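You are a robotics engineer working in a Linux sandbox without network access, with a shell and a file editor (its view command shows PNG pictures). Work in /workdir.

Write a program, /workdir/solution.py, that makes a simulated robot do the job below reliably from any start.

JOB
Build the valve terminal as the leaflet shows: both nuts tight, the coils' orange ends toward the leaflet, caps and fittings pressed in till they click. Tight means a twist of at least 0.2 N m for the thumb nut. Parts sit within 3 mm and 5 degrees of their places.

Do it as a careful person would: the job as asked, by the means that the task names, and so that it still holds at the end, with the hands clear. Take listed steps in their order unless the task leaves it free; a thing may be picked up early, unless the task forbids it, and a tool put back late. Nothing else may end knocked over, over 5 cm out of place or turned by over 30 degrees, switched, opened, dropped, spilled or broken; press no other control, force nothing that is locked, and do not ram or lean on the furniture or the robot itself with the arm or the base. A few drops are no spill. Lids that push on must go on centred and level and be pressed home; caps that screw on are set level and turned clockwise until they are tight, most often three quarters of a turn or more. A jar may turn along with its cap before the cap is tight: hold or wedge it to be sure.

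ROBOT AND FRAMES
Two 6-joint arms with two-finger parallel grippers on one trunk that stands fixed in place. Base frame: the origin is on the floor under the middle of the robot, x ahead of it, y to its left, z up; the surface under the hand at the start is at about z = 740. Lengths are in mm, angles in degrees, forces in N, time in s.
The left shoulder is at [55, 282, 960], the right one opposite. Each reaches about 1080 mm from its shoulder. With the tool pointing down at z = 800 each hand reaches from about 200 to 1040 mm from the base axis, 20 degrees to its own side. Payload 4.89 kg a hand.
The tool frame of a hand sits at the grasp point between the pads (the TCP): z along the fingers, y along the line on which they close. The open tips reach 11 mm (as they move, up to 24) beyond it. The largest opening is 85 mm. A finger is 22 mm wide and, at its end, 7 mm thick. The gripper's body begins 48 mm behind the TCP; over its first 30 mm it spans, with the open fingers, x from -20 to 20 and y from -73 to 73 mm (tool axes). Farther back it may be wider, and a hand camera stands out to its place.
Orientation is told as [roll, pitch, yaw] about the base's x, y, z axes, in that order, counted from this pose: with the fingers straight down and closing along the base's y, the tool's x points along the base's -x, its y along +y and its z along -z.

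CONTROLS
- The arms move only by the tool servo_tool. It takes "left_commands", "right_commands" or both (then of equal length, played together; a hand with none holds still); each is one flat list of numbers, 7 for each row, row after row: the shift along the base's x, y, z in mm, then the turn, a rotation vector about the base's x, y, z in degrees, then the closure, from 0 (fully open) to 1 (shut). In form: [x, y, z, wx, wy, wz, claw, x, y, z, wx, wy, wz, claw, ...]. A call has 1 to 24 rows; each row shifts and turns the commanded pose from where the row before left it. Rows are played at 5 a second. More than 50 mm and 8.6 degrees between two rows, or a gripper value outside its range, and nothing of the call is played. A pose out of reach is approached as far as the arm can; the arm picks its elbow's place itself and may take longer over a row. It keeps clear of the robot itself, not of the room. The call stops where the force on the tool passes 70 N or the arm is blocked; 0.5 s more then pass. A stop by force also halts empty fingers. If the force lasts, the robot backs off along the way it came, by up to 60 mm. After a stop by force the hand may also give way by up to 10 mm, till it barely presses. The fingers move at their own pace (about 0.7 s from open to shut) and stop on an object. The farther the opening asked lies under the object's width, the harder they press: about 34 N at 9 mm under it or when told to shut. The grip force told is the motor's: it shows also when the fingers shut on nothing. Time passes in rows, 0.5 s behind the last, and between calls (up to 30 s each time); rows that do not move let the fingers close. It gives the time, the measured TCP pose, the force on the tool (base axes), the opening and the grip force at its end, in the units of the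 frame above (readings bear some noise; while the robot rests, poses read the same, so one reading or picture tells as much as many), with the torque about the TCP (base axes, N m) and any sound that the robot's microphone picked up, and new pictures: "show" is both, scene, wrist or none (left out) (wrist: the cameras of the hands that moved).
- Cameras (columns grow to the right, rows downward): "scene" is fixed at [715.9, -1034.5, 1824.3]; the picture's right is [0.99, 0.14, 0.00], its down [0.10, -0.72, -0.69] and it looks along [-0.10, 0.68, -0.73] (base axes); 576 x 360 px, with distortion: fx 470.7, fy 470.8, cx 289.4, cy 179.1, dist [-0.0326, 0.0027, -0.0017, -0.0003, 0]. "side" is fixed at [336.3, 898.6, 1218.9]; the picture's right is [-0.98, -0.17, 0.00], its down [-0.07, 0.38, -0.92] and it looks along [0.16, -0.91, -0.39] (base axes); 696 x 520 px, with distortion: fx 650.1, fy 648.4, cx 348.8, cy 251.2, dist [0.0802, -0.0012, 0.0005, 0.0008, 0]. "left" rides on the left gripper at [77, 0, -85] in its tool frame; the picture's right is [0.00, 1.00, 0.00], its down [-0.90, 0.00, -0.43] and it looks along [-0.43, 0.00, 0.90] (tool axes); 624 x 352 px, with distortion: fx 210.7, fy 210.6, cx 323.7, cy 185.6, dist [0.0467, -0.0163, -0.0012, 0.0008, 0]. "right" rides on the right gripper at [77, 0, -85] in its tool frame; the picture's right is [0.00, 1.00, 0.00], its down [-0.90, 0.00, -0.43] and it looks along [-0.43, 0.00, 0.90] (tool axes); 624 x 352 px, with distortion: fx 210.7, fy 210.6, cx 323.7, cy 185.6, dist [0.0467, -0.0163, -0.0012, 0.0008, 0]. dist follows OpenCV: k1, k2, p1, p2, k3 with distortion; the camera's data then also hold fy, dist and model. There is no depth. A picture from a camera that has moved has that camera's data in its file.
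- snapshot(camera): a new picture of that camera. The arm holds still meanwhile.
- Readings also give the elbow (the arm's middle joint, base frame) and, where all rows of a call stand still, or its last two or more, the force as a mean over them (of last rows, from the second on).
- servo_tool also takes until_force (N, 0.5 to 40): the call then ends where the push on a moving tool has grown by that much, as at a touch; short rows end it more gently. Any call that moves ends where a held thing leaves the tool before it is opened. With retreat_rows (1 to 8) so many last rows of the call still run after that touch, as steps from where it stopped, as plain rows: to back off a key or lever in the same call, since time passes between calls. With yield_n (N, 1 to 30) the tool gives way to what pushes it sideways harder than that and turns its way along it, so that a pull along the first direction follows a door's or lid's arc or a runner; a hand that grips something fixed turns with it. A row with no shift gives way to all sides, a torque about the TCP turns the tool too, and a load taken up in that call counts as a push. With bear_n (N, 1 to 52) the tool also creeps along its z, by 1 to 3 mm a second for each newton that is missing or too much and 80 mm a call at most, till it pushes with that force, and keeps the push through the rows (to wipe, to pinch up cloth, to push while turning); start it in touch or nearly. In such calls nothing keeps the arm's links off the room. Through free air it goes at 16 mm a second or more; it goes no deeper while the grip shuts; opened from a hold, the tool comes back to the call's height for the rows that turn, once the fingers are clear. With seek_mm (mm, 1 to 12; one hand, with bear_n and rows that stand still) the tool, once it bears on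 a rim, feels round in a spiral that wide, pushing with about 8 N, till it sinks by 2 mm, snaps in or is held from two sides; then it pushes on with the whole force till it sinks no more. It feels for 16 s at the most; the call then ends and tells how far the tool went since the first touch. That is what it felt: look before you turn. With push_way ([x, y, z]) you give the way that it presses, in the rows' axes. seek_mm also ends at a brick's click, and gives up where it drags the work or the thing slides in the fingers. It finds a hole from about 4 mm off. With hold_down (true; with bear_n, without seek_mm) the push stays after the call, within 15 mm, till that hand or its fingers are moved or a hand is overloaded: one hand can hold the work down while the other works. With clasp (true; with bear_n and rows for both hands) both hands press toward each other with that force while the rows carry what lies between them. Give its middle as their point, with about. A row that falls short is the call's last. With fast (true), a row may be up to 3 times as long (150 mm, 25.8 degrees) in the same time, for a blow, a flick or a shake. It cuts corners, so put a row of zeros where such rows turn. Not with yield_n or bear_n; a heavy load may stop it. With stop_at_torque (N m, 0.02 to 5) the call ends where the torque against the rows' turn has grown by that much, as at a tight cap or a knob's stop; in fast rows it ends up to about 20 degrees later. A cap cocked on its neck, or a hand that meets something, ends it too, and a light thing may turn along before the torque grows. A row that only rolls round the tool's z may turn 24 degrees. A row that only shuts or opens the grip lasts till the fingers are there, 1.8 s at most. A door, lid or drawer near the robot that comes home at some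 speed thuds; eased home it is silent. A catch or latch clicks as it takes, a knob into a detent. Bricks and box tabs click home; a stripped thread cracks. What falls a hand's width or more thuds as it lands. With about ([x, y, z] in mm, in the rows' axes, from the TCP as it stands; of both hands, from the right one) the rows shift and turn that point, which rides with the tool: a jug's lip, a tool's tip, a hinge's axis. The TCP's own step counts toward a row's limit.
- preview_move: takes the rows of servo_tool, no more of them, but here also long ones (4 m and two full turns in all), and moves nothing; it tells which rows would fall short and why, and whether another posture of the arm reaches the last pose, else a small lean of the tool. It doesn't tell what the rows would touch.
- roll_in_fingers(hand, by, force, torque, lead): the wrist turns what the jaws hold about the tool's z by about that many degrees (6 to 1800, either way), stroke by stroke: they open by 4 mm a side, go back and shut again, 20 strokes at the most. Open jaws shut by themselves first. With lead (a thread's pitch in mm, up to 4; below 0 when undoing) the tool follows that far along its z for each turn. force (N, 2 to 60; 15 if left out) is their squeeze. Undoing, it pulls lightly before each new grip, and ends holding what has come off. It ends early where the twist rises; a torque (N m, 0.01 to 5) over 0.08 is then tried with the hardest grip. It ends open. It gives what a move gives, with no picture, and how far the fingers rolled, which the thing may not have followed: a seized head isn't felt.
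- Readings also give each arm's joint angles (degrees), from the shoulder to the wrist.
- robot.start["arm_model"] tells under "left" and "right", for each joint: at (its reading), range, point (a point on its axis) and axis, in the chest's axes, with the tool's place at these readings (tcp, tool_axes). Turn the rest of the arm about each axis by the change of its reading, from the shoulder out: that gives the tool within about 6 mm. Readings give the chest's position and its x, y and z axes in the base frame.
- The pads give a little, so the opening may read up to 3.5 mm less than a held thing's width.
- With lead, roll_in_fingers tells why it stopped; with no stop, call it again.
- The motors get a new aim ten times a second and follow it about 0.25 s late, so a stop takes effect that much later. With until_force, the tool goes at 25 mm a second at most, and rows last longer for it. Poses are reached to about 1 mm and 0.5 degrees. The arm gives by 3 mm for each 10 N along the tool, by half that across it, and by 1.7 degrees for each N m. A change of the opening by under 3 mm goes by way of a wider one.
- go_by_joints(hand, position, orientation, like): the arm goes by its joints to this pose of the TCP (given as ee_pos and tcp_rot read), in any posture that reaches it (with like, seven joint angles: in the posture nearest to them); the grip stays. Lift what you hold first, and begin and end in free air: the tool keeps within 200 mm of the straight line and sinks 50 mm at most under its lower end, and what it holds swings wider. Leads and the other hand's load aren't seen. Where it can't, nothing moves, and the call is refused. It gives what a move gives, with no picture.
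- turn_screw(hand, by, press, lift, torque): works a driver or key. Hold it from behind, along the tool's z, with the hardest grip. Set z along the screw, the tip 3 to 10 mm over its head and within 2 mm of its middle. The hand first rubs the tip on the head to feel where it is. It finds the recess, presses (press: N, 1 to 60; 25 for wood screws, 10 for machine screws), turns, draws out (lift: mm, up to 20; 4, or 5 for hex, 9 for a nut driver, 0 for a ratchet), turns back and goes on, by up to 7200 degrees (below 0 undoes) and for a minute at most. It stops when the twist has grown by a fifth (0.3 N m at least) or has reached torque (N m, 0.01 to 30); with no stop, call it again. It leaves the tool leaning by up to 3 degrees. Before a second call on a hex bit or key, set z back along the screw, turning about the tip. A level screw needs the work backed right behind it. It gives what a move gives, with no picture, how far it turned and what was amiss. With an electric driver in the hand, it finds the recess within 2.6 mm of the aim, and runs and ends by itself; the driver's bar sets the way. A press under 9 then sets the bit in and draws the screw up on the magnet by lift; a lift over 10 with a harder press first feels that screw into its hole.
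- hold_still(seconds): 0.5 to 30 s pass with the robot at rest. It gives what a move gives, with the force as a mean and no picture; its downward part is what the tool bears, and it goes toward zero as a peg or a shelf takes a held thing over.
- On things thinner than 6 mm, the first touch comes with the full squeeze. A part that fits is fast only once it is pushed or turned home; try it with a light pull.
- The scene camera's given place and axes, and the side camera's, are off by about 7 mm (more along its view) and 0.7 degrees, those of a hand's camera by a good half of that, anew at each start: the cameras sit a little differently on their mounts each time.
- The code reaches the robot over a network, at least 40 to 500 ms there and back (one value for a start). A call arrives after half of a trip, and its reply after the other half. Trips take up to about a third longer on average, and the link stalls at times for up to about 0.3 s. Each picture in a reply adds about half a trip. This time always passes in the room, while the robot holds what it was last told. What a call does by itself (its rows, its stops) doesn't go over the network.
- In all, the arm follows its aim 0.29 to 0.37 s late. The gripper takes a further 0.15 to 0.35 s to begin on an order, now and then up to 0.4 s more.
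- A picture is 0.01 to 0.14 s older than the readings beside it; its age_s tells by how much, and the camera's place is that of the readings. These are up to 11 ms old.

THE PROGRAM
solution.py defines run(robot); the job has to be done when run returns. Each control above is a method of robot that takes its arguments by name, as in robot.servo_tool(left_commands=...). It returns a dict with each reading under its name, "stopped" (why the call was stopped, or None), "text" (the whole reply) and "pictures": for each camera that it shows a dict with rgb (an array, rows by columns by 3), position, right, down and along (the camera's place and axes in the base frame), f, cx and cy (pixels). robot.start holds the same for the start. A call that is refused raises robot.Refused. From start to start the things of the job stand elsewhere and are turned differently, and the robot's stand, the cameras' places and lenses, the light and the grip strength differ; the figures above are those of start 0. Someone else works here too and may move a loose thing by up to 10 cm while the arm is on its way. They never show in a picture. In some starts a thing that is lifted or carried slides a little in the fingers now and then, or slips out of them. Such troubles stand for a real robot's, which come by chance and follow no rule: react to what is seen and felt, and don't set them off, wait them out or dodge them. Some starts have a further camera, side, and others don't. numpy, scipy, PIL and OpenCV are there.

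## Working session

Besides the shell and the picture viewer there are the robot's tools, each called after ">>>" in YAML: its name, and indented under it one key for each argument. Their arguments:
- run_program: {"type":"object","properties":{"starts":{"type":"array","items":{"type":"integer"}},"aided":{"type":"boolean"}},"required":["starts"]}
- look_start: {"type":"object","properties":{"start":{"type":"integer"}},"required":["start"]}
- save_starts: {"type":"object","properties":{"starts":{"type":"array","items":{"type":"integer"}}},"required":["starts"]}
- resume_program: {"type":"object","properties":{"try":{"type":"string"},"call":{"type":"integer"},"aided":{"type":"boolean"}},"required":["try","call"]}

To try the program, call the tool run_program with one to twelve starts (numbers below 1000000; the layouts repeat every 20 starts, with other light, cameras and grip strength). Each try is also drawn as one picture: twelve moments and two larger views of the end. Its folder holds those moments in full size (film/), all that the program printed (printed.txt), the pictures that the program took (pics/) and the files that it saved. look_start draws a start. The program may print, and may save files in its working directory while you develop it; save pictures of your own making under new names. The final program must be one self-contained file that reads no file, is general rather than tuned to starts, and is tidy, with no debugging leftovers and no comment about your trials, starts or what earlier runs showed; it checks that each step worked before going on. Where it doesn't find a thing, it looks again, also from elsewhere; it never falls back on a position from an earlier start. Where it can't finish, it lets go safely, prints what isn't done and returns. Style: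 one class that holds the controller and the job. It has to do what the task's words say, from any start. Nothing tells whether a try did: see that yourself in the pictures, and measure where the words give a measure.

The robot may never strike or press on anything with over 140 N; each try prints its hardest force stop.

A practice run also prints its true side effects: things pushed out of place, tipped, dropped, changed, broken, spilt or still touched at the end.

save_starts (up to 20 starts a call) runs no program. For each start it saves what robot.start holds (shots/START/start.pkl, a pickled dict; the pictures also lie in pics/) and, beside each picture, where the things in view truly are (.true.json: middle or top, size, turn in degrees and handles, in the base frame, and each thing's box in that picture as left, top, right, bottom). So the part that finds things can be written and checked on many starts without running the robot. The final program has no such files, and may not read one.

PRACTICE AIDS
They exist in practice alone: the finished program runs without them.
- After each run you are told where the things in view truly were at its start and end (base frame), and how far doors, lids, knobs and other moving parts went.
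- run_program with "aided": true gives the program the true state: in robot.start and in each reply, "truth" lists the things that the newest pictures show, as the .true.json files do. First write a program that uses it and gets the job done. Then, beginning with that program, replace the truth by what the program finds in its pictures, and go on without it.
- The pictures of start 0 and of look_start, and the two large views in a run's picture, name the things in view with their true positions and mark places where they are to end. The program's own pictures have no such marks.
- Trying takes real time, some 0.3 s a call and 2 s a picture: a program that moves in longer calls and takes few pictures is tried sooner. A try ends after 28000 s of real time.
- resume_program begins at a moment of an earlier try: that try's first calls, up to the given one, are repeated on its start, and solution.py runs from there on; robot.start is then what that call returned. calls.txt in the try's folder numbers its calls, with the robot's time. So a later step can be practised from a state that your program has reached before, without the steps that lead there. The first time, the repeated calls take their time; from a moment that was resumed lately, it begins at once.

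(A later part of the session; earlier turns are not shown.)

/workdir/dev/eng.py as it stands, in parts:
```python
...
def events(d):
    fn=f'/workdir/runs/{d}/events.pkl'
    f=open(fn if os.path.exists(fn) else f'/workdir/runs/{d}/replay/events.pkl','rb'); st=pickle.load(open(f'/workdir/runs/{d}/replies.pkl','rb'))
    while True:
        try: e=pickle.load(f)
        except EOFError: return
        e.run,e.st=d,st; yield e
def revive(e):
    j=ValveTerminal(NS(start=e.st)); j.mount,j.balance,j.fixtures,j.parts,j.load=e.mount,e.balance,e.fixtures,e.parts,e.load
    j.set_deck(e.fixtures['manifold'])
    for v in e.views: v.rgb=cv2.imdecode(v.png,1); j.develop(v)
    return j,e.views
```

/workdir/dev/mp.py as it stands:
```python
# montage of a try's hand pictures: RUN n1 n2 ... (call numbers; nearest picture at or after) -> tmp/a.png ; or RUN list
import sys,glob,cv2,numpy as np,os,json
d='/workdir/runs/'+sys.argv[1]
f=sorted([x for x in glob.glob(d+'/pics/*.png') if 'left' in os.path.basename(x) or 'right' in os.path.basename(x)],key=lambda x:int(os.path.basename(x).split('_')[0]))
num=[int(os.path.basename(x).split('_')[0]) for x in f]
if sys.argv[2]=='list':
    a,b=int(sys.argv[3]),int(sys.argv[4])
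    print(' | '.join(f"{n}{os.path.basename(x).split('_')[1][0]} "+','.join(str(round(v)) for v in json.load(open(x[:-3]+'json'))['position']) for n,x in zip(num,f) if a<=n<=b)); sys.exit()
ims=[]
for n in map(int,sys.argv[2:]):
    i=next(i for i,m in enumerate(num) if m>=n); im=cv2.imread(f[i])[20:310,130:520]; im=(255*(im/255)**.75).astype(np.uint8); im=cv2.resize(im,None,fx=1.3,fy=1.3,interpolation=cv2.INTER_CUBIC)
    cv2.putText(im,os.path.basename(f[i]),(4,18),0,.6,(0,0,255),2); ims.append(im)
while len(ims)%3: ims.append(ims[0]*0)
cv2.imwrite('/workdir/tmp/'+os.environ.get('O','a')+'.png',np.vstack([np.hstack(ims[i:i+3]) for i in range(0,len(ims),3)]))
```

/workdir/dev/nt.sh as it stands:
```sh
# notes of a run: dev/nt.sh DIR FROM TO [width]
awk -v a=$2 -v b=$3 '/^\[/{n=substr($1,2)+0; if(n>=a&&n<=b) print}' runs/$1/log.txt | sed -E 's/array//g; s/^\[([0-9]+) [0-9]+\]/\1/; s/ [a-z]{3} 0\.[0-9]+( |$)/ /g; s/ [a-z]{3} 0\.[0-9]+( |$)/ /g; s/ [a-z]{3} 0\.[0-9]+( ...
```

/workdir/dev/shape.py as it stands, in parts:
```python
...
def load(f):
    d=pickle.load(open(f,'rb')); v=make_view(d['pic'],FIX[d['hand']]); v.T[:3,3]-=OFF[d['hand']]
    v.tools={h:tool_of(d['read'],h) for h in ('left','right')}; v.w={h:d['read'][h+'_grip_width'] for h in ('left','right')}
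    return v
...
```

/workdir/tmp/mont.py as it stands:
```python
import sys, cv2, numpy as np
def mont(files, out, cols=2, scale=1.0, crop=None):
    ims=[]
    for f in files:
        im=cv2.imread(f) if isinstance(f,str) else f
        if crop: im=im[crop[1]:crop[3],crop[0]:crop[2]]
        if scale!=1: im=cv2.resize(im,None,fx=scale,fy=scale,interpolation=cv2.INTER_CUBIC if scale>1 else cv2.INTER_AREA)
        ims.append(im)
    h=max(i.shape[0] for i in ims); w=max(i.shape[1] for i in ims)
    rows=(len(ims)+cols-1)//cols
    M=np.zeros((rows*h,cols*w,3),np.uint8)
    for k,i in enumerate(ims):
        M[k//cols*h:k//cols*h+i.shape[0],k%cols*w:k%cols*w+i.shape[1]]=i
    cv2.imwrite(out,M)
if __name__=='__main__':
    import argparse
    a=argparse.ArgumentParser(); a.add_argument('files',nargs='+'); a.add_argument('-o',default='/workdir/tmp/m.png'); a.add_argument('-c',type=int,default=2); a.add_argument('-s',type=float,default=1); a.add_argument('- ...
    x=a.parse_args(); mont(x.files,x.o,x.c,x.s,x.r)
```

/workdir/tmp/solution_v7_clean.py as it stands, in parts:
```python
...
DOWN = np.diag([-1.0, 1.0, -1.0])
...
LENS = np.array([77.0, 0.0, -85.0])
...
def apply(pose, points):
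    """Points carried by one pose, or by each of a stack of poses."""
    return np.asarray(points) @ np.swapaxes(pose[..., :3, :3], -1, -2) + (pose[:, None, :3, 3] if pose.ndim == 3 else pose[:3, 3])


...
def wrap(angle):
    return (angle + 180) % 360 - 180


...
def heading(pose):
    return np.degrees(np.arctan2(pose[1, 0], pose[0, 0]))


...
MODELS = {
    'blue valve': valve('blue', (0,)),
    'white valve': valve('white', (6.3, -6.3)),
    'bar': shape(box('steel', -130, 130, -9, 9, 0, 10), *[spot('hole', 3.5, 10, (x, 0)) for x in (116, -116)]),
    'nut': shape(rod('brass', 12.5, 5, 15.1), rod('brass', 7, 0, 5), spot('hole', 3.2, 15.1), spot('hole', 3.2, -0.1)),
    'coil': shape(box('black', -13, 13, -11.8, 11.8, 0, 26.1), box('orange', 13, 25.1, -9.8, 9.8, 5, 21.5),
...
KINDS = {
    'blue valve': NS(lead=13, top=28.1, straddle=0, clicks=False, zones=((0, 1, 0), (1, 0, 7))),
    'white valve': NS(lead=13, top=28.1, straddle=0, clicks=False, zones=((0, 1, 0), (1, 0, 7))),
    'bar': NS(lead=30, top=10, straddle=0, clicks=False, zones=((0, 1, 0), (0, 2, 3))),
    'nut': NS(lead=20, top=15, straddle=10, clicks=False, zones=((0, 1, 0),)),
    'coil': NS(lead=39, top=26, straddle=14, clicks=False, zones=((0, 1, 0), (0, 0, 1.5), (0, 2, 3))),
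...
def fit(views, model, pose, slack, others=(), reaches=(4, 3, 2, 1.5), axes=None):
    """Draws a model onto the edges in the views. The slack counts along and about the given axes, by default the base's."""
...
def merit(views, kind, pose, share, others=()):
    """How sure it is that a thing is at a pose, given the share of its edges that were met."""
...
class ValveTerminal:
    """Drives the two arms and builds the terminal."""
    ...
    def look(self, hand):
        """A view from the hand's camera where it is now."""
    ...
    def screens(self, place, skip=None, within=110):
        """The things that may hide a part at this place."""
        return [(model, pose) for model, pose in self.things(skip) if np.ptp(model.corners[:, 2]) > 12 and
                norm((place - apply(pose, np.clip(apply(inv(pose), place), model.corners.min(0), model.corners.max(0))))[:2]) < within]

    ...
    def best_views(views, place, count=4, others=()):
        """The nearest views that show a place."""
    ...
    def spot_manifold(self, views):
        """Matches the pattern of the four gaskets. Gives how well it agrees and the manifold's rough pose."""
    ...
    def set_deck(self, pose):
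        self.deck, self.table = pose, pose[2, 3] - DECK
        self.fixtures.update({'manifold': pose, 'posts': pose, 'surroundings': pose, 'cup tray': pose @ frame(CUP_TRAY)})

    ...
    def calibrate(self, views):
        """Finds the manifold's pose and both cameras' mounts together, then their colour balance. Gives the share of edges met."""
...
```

```bash
cd /workdir && python3 dev/mp.py 024_start204 139 147 153 162 165 167 170 179 188; O=b python3 dev/mp.py 024_start206 87 96 104 106 107 109 119 121 134
```

```text
(no output)
```

View /workdir/tmp/a.png

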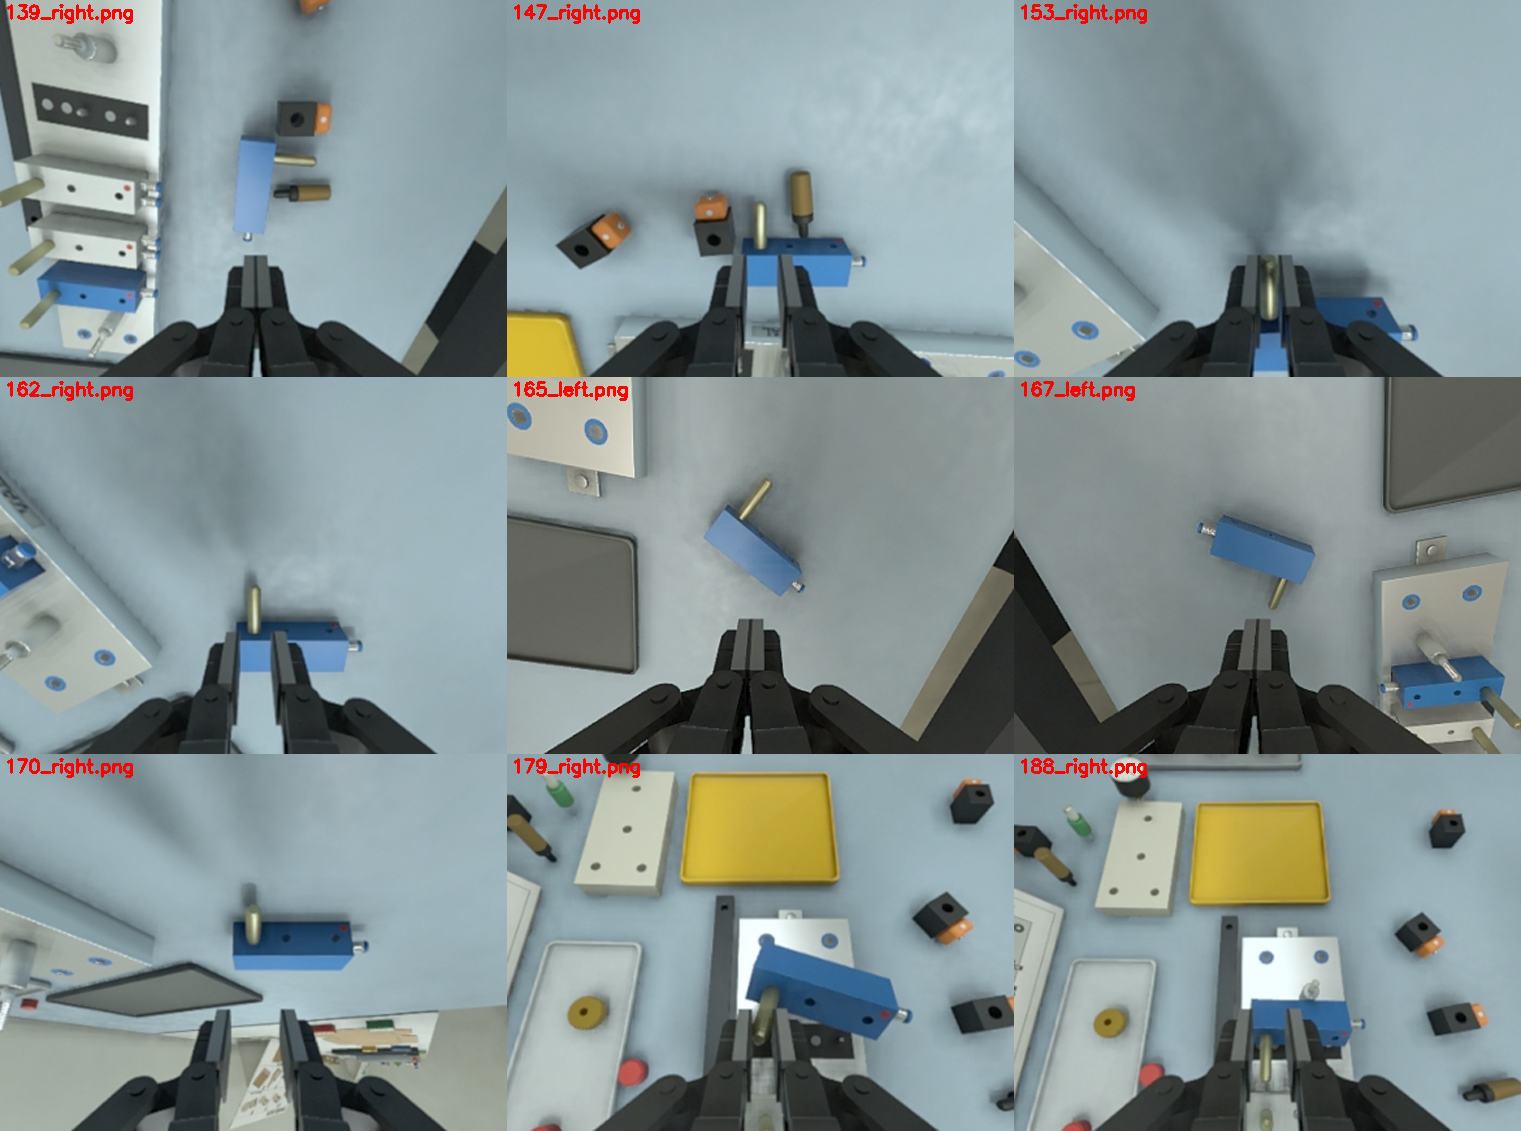

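View /workdir/tmp/b.png

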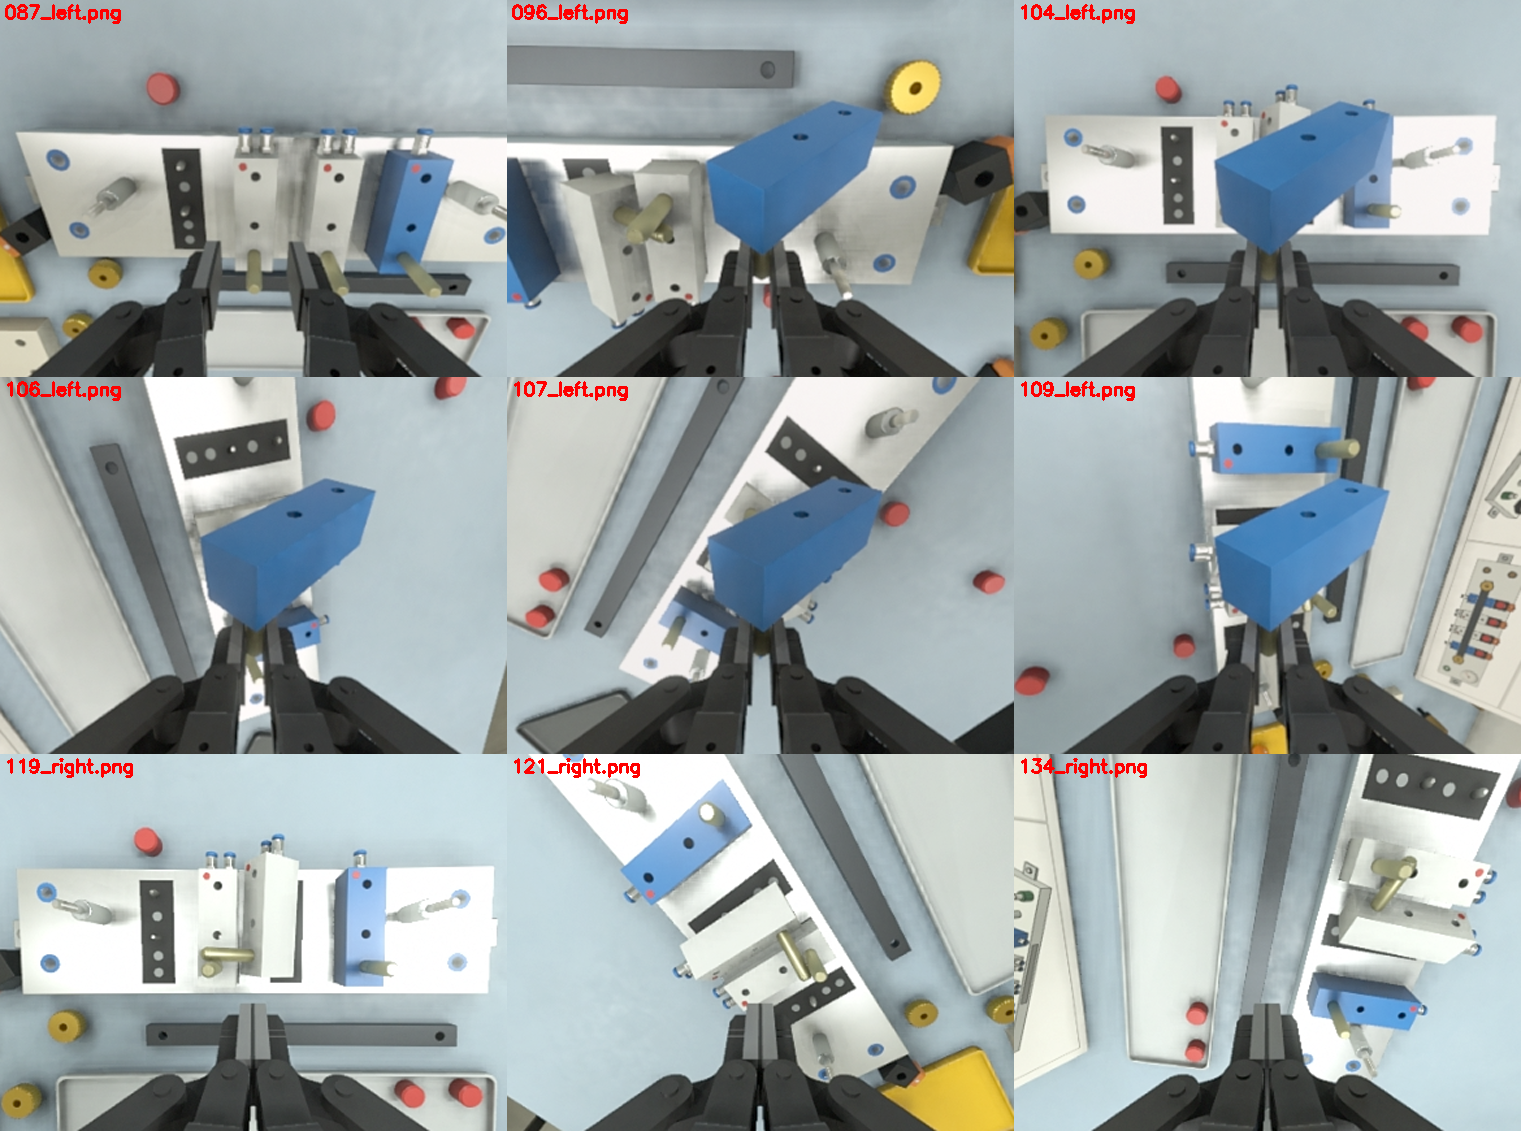

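```bash
cd /workdir && python3 dev/mp.py 024_start204 194 203 208 213 221 251 261 262 287; O=b python3 dev/mp.py 024_start206 88 99 101 111 117 261 271 278 300; python3 dev/mp.py 024_start212 list 330 470; grep -n . runs/024_start206/calls.txt | sed -n 86,100p
```

```text
332l 489,-210,921 | 342l 545,-85,953 | 348l 546,-84,967 | 350r 908,-434,926 | 358r 631,-58,958 | 363r 631,-58,976 | 365l 430,167,917 | 372l 558,54,950 | 386l 556,55,992 | 388r 699,-173,921 | 397r 606,-108,950 | 408r 606,-109,992 | 409r 665,-78,922 | 416r 550,-104,951 | 424r 551,-104,993 | 425r 772,-278,919 | 433r 551,-156,951 | 441r 550,-154,993 | 442r 847,-386,917 | 449r 554,28,889 | 462r 556,26,926 | 463r 454,-217,915
86:86 258.8 s servo_tool
87:87 261.6 s servo_tool
88:88 263.5 s servo_tool
89:89 265.8 s servo_tool
90:90 268.2 s servo_tool
91:91 270.8 s servo_tool
92:92 274.3 s servo_tool
93:93 278.1 s servo_tool
94:94 281.7 s servo_tool
95:95 284.7 s servo_tool
96:96 290.4 s servo_tool
97:97 292.7 s servo_tool
98:98 296.8 s servo_tool
99:99 299.6 s servo_tool
100:100 301.6 s servo_tool
```

View /workdir/tmp/a.png

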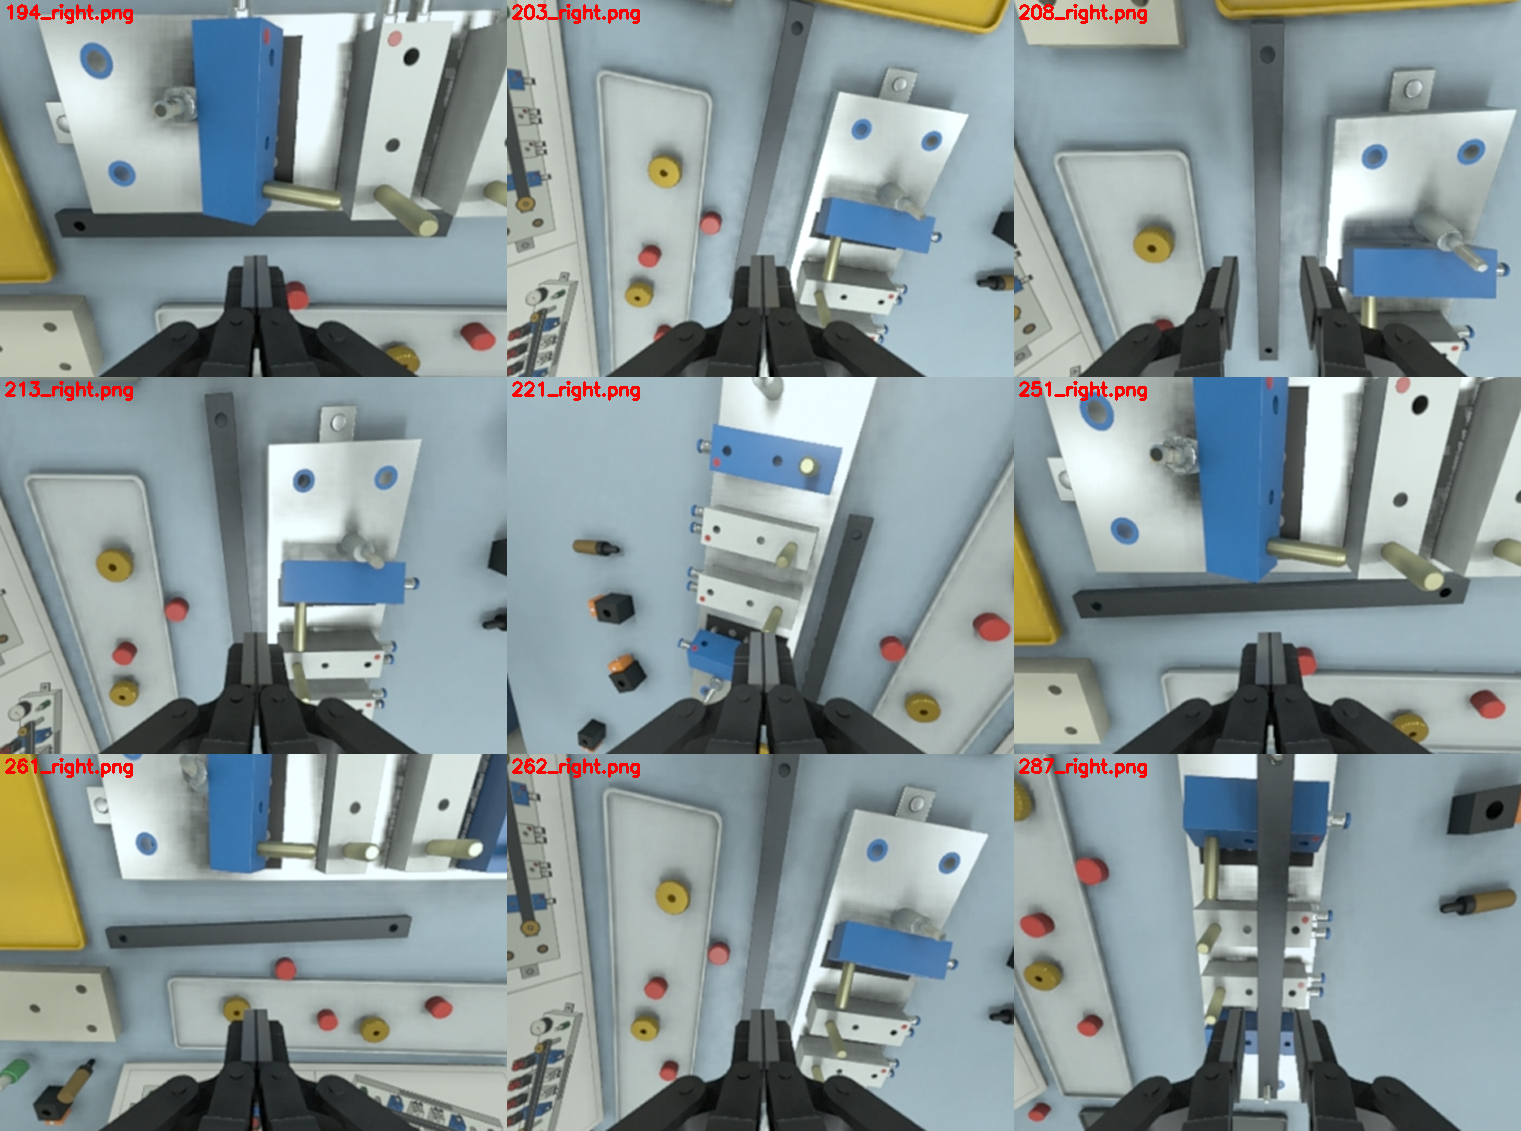

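View /workdir/tmp/b.png

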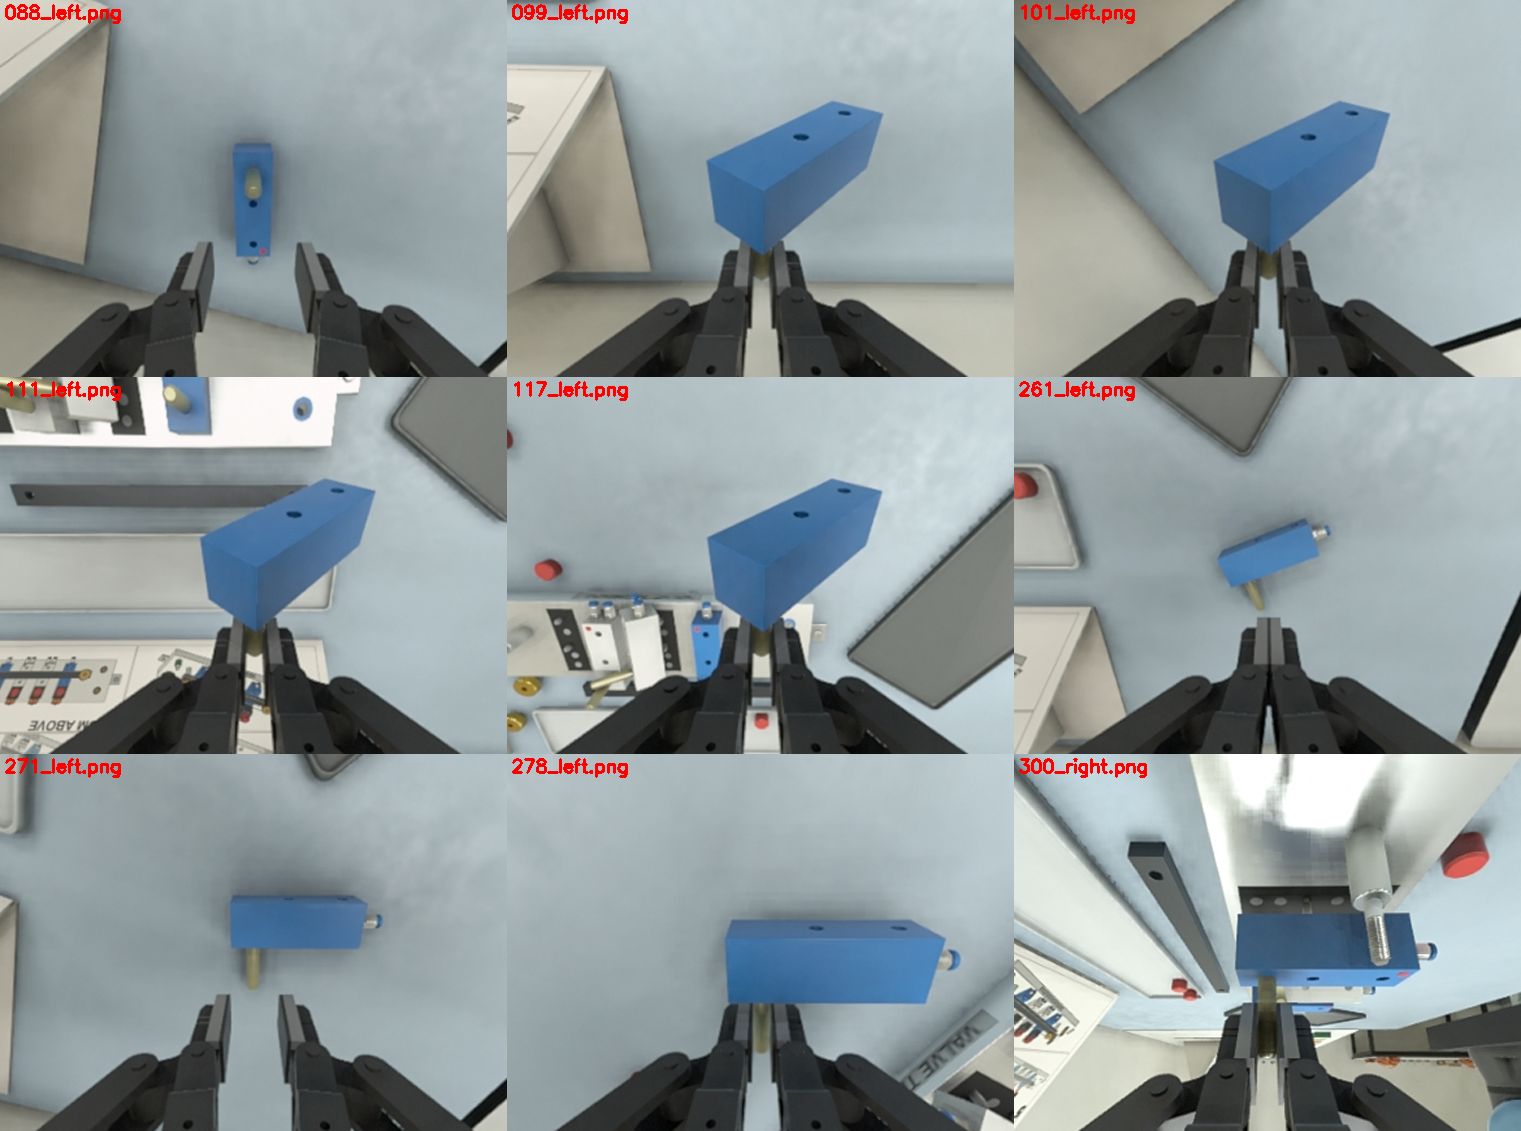

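```bash
cd /workdir && python3 dev/mp.py 024_start212 list 380 700; echo; tail -42 runs/024_start212/calls.txt | awk '{printf "%s:%s ", $1, $2}'; ls runs/024_start212/pics | sort -n | tail -8; grep -c . runs/024_start212/calls.txt
```

```text
386l 556,55,992 | 388r 699,-173,921 | 397r 606,-108,950 | 408r 606,-109,992 | 409r 665,-78,922 | 416r 550,-104,951 | 424r 551,-104,993 | 425r 772,-278,919 | 433r 551,-156,951 | 441r 550,-154,993 | 442r 847,-386,917 | 449r 554,28,889 | 462r 556,26,926 | 463r 454,-217,915 | 472r 406,-73,864 | 474r 329,-21,816 | 475r 329,-21,816 | 477r 332,-16,834 | 478r 332,-16,834 | 480r 335,-12,848 | 482r 335,-12,848 | 484r 338,-8,856 | 485r 337,-8,857 | 487r 340,-5,863 | 488r 340,-5,864 | 490r 342,-4,868 | 491r 342,-4,868 | 493r 343,-2,871 | 494r 343,-2,871 | 496r 345,-1,874 | 497r 345,-1,874 | 504r 345,-1,934

418:1328.5 419:1330.0 420:1331.4 421:1333.6 422:1335.0 423:1336.4 424:1338.1 425:1340.4 426:1344.5 427:1346.7 428:1351.0 429:1352.5 430:1354.5 431:1356.2 432:1357.7 433:1359.8 434:1361.4 435:1362.9 436:1364.9 437:1366.4 438:1367.9 439:1369.9 440:1371.5 441:1373.0 442:1375.0 443:1376.7 444:1378.2 445:1380.2 446:1381.9 447:1383.4 448:1385.4 449:1387.1 450:1388.6 451:1390.0 452:1391.2 453:1392.5 454:1393.7 455:1395.3 456:1396.9 457:1398.9 458:1400.6 459:1404.5 494_right.json
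494_right.png
496_right.json
496_right.png
497_right.json
497_right.png
504_right.json
504_right.png
459
```

View /workdir/runs/024_start212/film.png

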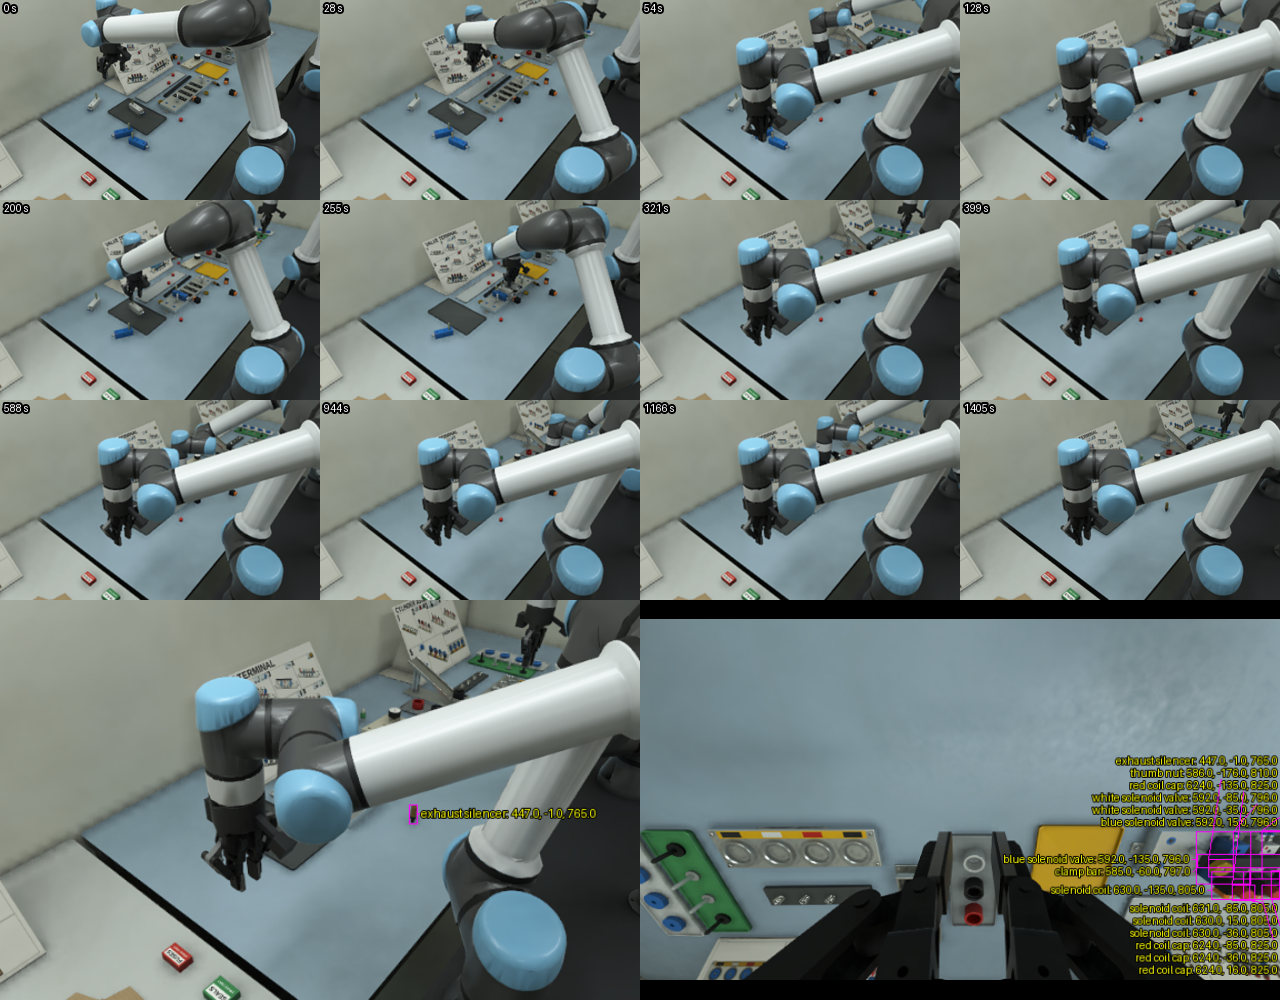

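```bash
cd /workdir && python3 dev/mp.py 024_start212 463 472 474 477 484 497 504; for n in 463 472 474 497; do cat runs/024_start212/pics/${n}_right.json | cut -c1-170; echo; done; for r in 023_start112 023_start119; do bash dev/nt.sh $r 0 2000 200 | grep -i "silencer\|hold" | head -40; done
```

```text
{"position": [453.5, -217.1, 915.2], "right": [0.3242, 0.946, 0.0006], "down": [0.8564, -0.2938, 0.4245], "along": [0.4018, -0.1372, -0.9054], "f": 210.7, "cx": 323.7, "c

{"position": [405.8, -73.2, 863.7], "right": [-0.8651, 0.5016, 0.0019], "down": [0.4541, 0.7816, 0.4276], "along": [0.213, 0.3708, -0.904], "f": 210.7, "cx": 323.7, "cy":

{"position": [328.9, -20.7, 815.7], "right": [-0.0937, 0.9666, -0.2385], "down": [-0.0679, 0.2328, 0.9702], "along": [0.9933, 0.1072, 0.0438], "f": 210.7, "cx": 323.7, "c

{"position": [344.6, -1.2, 874.4], "right": [-0.0016, 0.9997, -0.0254], "down": [-0.3932, 0.0227, 0.9192], "along": [0.9195, 0.0115, 0.3931], "f": 210.7, "cx": 323.7, "cy

347 confirm silencer 0.32 0.58 [-0.3 -0.4 -0. ]
390 confirm silencer 0.65 0.71 [-0.4 0.6 0. ]
492 plan silencer ('right', 3.4, ([ 889, -302, 797.]), ([14, -6, 66.]), ([ 11, -11, 45.]), 31)
493 confirm silencer 0.53 0.68 [ 0. -0.2 0. ]
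501 gripped silencer 14.6 15.5
504 in hand silencer 0.88 0.88 [-0.4 0. -0. ] -0.0
506 lowered silencer 0.7 heard: snap
509 inspect silencer [ 0.64 1.77 -0.03]
509 plan silencer None
510 confirm silencer 0.71 0.57 [0.3 0.8 0. ]
518 gripped silencer 15.7 15.5
520 PRINT Trouble: the silencer slipped out of the fingers.
553 plan silencer ('left', 15.7, ([460, -9, 766.]), ([-34, 30, 48.]), ([-23, -39, -30.]), 23)
555 confirm silencer 0.76 0.64 [0.4 0.4 0. ]
564 gripped silencer 14.6 15.5
566 in hand silencer 0.56 0.56 [0.3 0. 0. ] 0.0
575 lowered silencer 2.1 heard: snap
578 inspect silencer [0.67 1.43 0.31]
624 inspect silencer [ 0.57 1.4 -0.43]
624 inspect silencer [0.43 1.51 1.69]
341 confirm silencer 0.74 0.6 [ 0.1 -0.1 0. ]
352 plan silencer ('right', 2.0, ([ 867, -401, 789.]), ([-0, 0, -5.]), ([ 0, -0, 30.]), 31)
353 confirm silencer 0.75 0.64 [0.2 0.4 0. ]
357 gripped silencer 15.3 15.5
360 in hand silencer 0.8 0.8 [-1. 0.1 -0.1] 0.1
365 lowered silencer 0.3 heard: snap
368 inspect silencer [ 0.77 2.17 -0.8 ]
371 pushed silencer 0.6 
372 plan silencer ('right', 11.5, ([ 605, -348, 780.]), ([27, -7, 76.]), ([-39, -23, 120.]), 25)
374 confirm silencer 0.29 0.64 [ 0. 0.3 -0.6]
379 gripped silencer 13.8 15.5
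382 in hand silencer 0.64 0.64 [ 0. 0.1 -0. ] -0.1
384 lowered silencer 0.6 heard: snap
387 inspect silencer [ 0.51 0.59 -0.01]
423 inspect silencer [ 0.72 1.08 -2.02]
423 inspect silencer [ 0.55 1.25 -1.92]
```

View /workdir/tmp/a.png

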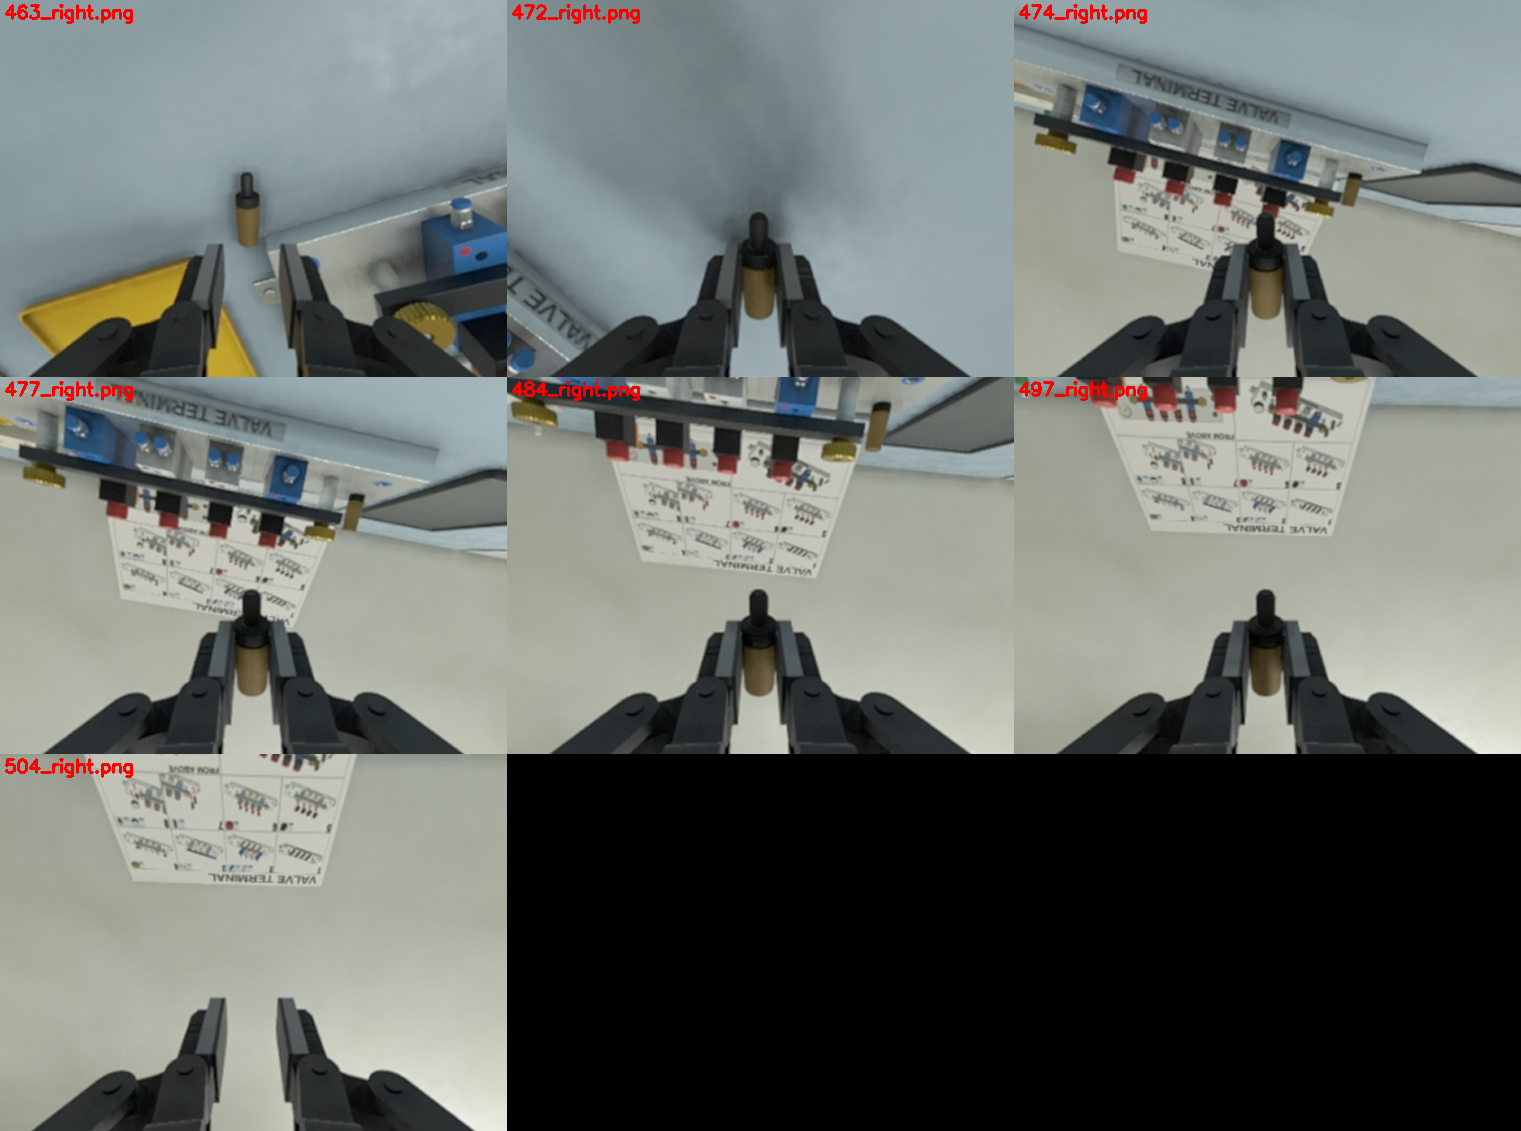

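```bash
cd /workdir && cat > dev/pv.py <<'EOF'
# views rebuilt from a try's pics/ (no hook needed)
exec(open('/workdir/dev/eng.py').read())
CAM = np.c_[[0, 1, 0], [-0.9026, 0, -0.4305], [-0.4305, 0, 0.9026]]
ST = pickle.load(open('/workdir/shots/0/start.pkl', 'rb'))
def picnums(run):
    return sorted((int(os.path.basename(x).split('_')[0]), os.path.basename(x).split('_')[1][:-4]) for x in glob.glob(f'/workdir/runs/{run}/pics/*.png') if 'left' in os.path.basename(x) or 'right' in os.path.basename(x))
def pview(j, run, n, width=0.):
    f = glob.glob(f'/workdir/runs/{run}/pics/{n:03d}_*.png')[0]; hand = os.path.basename(f).split('_')[1][:-4]
    p = json.load(open(f[:-3] + 'json')); p['rgb'] = cv2.imread(f)[:, :, ::-1].copy()
    R = Rotation.from_matrix(np.c_[p['right'], p['down'], p['along']] @ CAM.T).as_matrix()
    j.reply = dict(j.reply, pictures={hand: p})
    j.reply.update({hand + '_ee_pos': np.array(p['position']) - R @ LENS, hand + '_tcp_rot': Rotation.from_matrix(R @ DOWN).as_euler('xyz', degrees=True), hand + '_grip_width': width})
    return j.look(hand)
def pjob(run):
    j = ValveTerminal(NS(start=ST)); N = [n for n, h in picnums(run) if n > 0][:20]
    V = [pview(j, run, n) for n in N]
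    j.set_deck(j.spot_manifold([V[0], V[10]])[1]); q = j.calibrate(V)
    return j, V, q
def seatfit(j, views, part):
    others = j.screens(part.pose[:3, 3], part)
    pose, share = fit(views, MODELS[part.kind], part.pose, [0.3, 0.3, 4, 0.1, 0.1, 6], others)
    return np.array([merit(views, part.kind, pose, share, others), share, pose[2, 3] - part.pose[2, 3], wrap(heading(pose) - heading(part.pose))])
def seat(j, k):
    for p in j.parts[:k]: p.pose, p.seated = j.deck @ p.seat, True
EOF
cat > dev/t26.py <<'EOF'
exec(open('/workdir/dev/pv.py').read())
j, V, q = pjob('024_start204'); print(q, j.deck[:3, 3]); seat(j, 4)
for n, k in ((53, 0), (74, 1), (94, 2)): print('good', n, seatfit(j, [pview(j, '024_start204', n, 33)], j.parts[k]))
print('bad 188', seatfit(j, [pview(j, '024_start204', 188, 16)], j.parts[3]))
W = [pview(j, '024_start204', n) for n, h in picnums('024_start204') if 215 <= n <= 243]
for p in j.parts[:4]: print(p.kind, seatfit(j, j.best_views(W, apply(p.pose, (0, 0, 28)), 4, j.screens(p.pose[:3, 3], p)), p))
j, V, q = pjob('024_start206'); print(q, j.deck[:3, 3]); seat(j, 3)
for a, b in ((99, 131), (223, 258)):
    W = [pview(j, '024_start206', n) for n, h in picnums('024_start206') if a <= n <= b]
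    for p in j.parts[:3]: print(a, p.kind, seatfit(j, j.best_views(W, apply(p.pose, (0, 0, 28)), 4, j.screens(p.pose[:3, 3], p)), p))
EOF
cat > dev/t27.py <<'EOF'
# seat fits of all seated parts: in inspect events and in surveys after a trouble
exec(open('/workdir/dev/pv.py').read())
run = sys.argv[1]; out = []
for e in events(run):
    if e.tag == 'inspect':
        j, V = revive(e); p = [p for p in j.parts if p is e.args[0]][0]
        if V: out.append((run, e.n, 'one' if len(V) == 1 else 'audit', p.kind, *seatfit(j, V, p)))
    if e.tag == 'find_parts' and any(p.seated for p in e.parts):
        j, V = revive(e)
        for p in j.parts:
            if p.seated:
                near = j.best_views(V, apply(p.pose, (0, 0, KINDS[p.kind].top)), 4, j.screens(p.pose[:3, 3], p))
                out.append((run, e.n, 'survey', p.kind, *(seatfit(j, near, p) if near else [np.nan] * 4)))
pickle.dump(out, open(f'/workdir/tmp/seat_{run}.pkl', 'wb'))
EOF
nproc; export OMP_NUM_THREADS=1 OPENBLAS_NUM_THREADS=1; (python3 dev/t26.py &  ls runs | grep '^02[23]_' | xargs -P 6 -n 1 python3 dev/t27.py; wait)
```

```text
2
0.4310235578570372 [ 547.35 -158.77  763.94]
good 53 [ 0.8   0.76 -0.44 -0.01]
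good 74 [ 0.45  0.65 -0.72  0.28]
good 94 [ 0.26  0.2  -3.98  2.96]
bad 188 [ 0.13  0.24 -3.87  4.51]
blue valve [ 0.51  0.55  1.46 -0.02]
white valve [0.62 0.64 0.51 0.35]
white valve [ 0.47  0.46 -0.46  0.62]
blue valve [ 0.14  0.19 -8.96 -0.07]
0.40125644128025917 [598.55 -61.06 762.86]
99 blue valve [ 0.43  0.5  -0.54  0.14]
99 white valve [ 0.09  0.11 -2.21 -1.3 ]
99 white valve [ 0.23  0.39  0.16 -1.52]
223 blue valve [ 0.54  0.45 -1.37 -0.31]
223 white valve [ 0.12  0.12 -1.55 -1.04]
223 white valve [ 0.33  0.41  0.08 -1.47]
```

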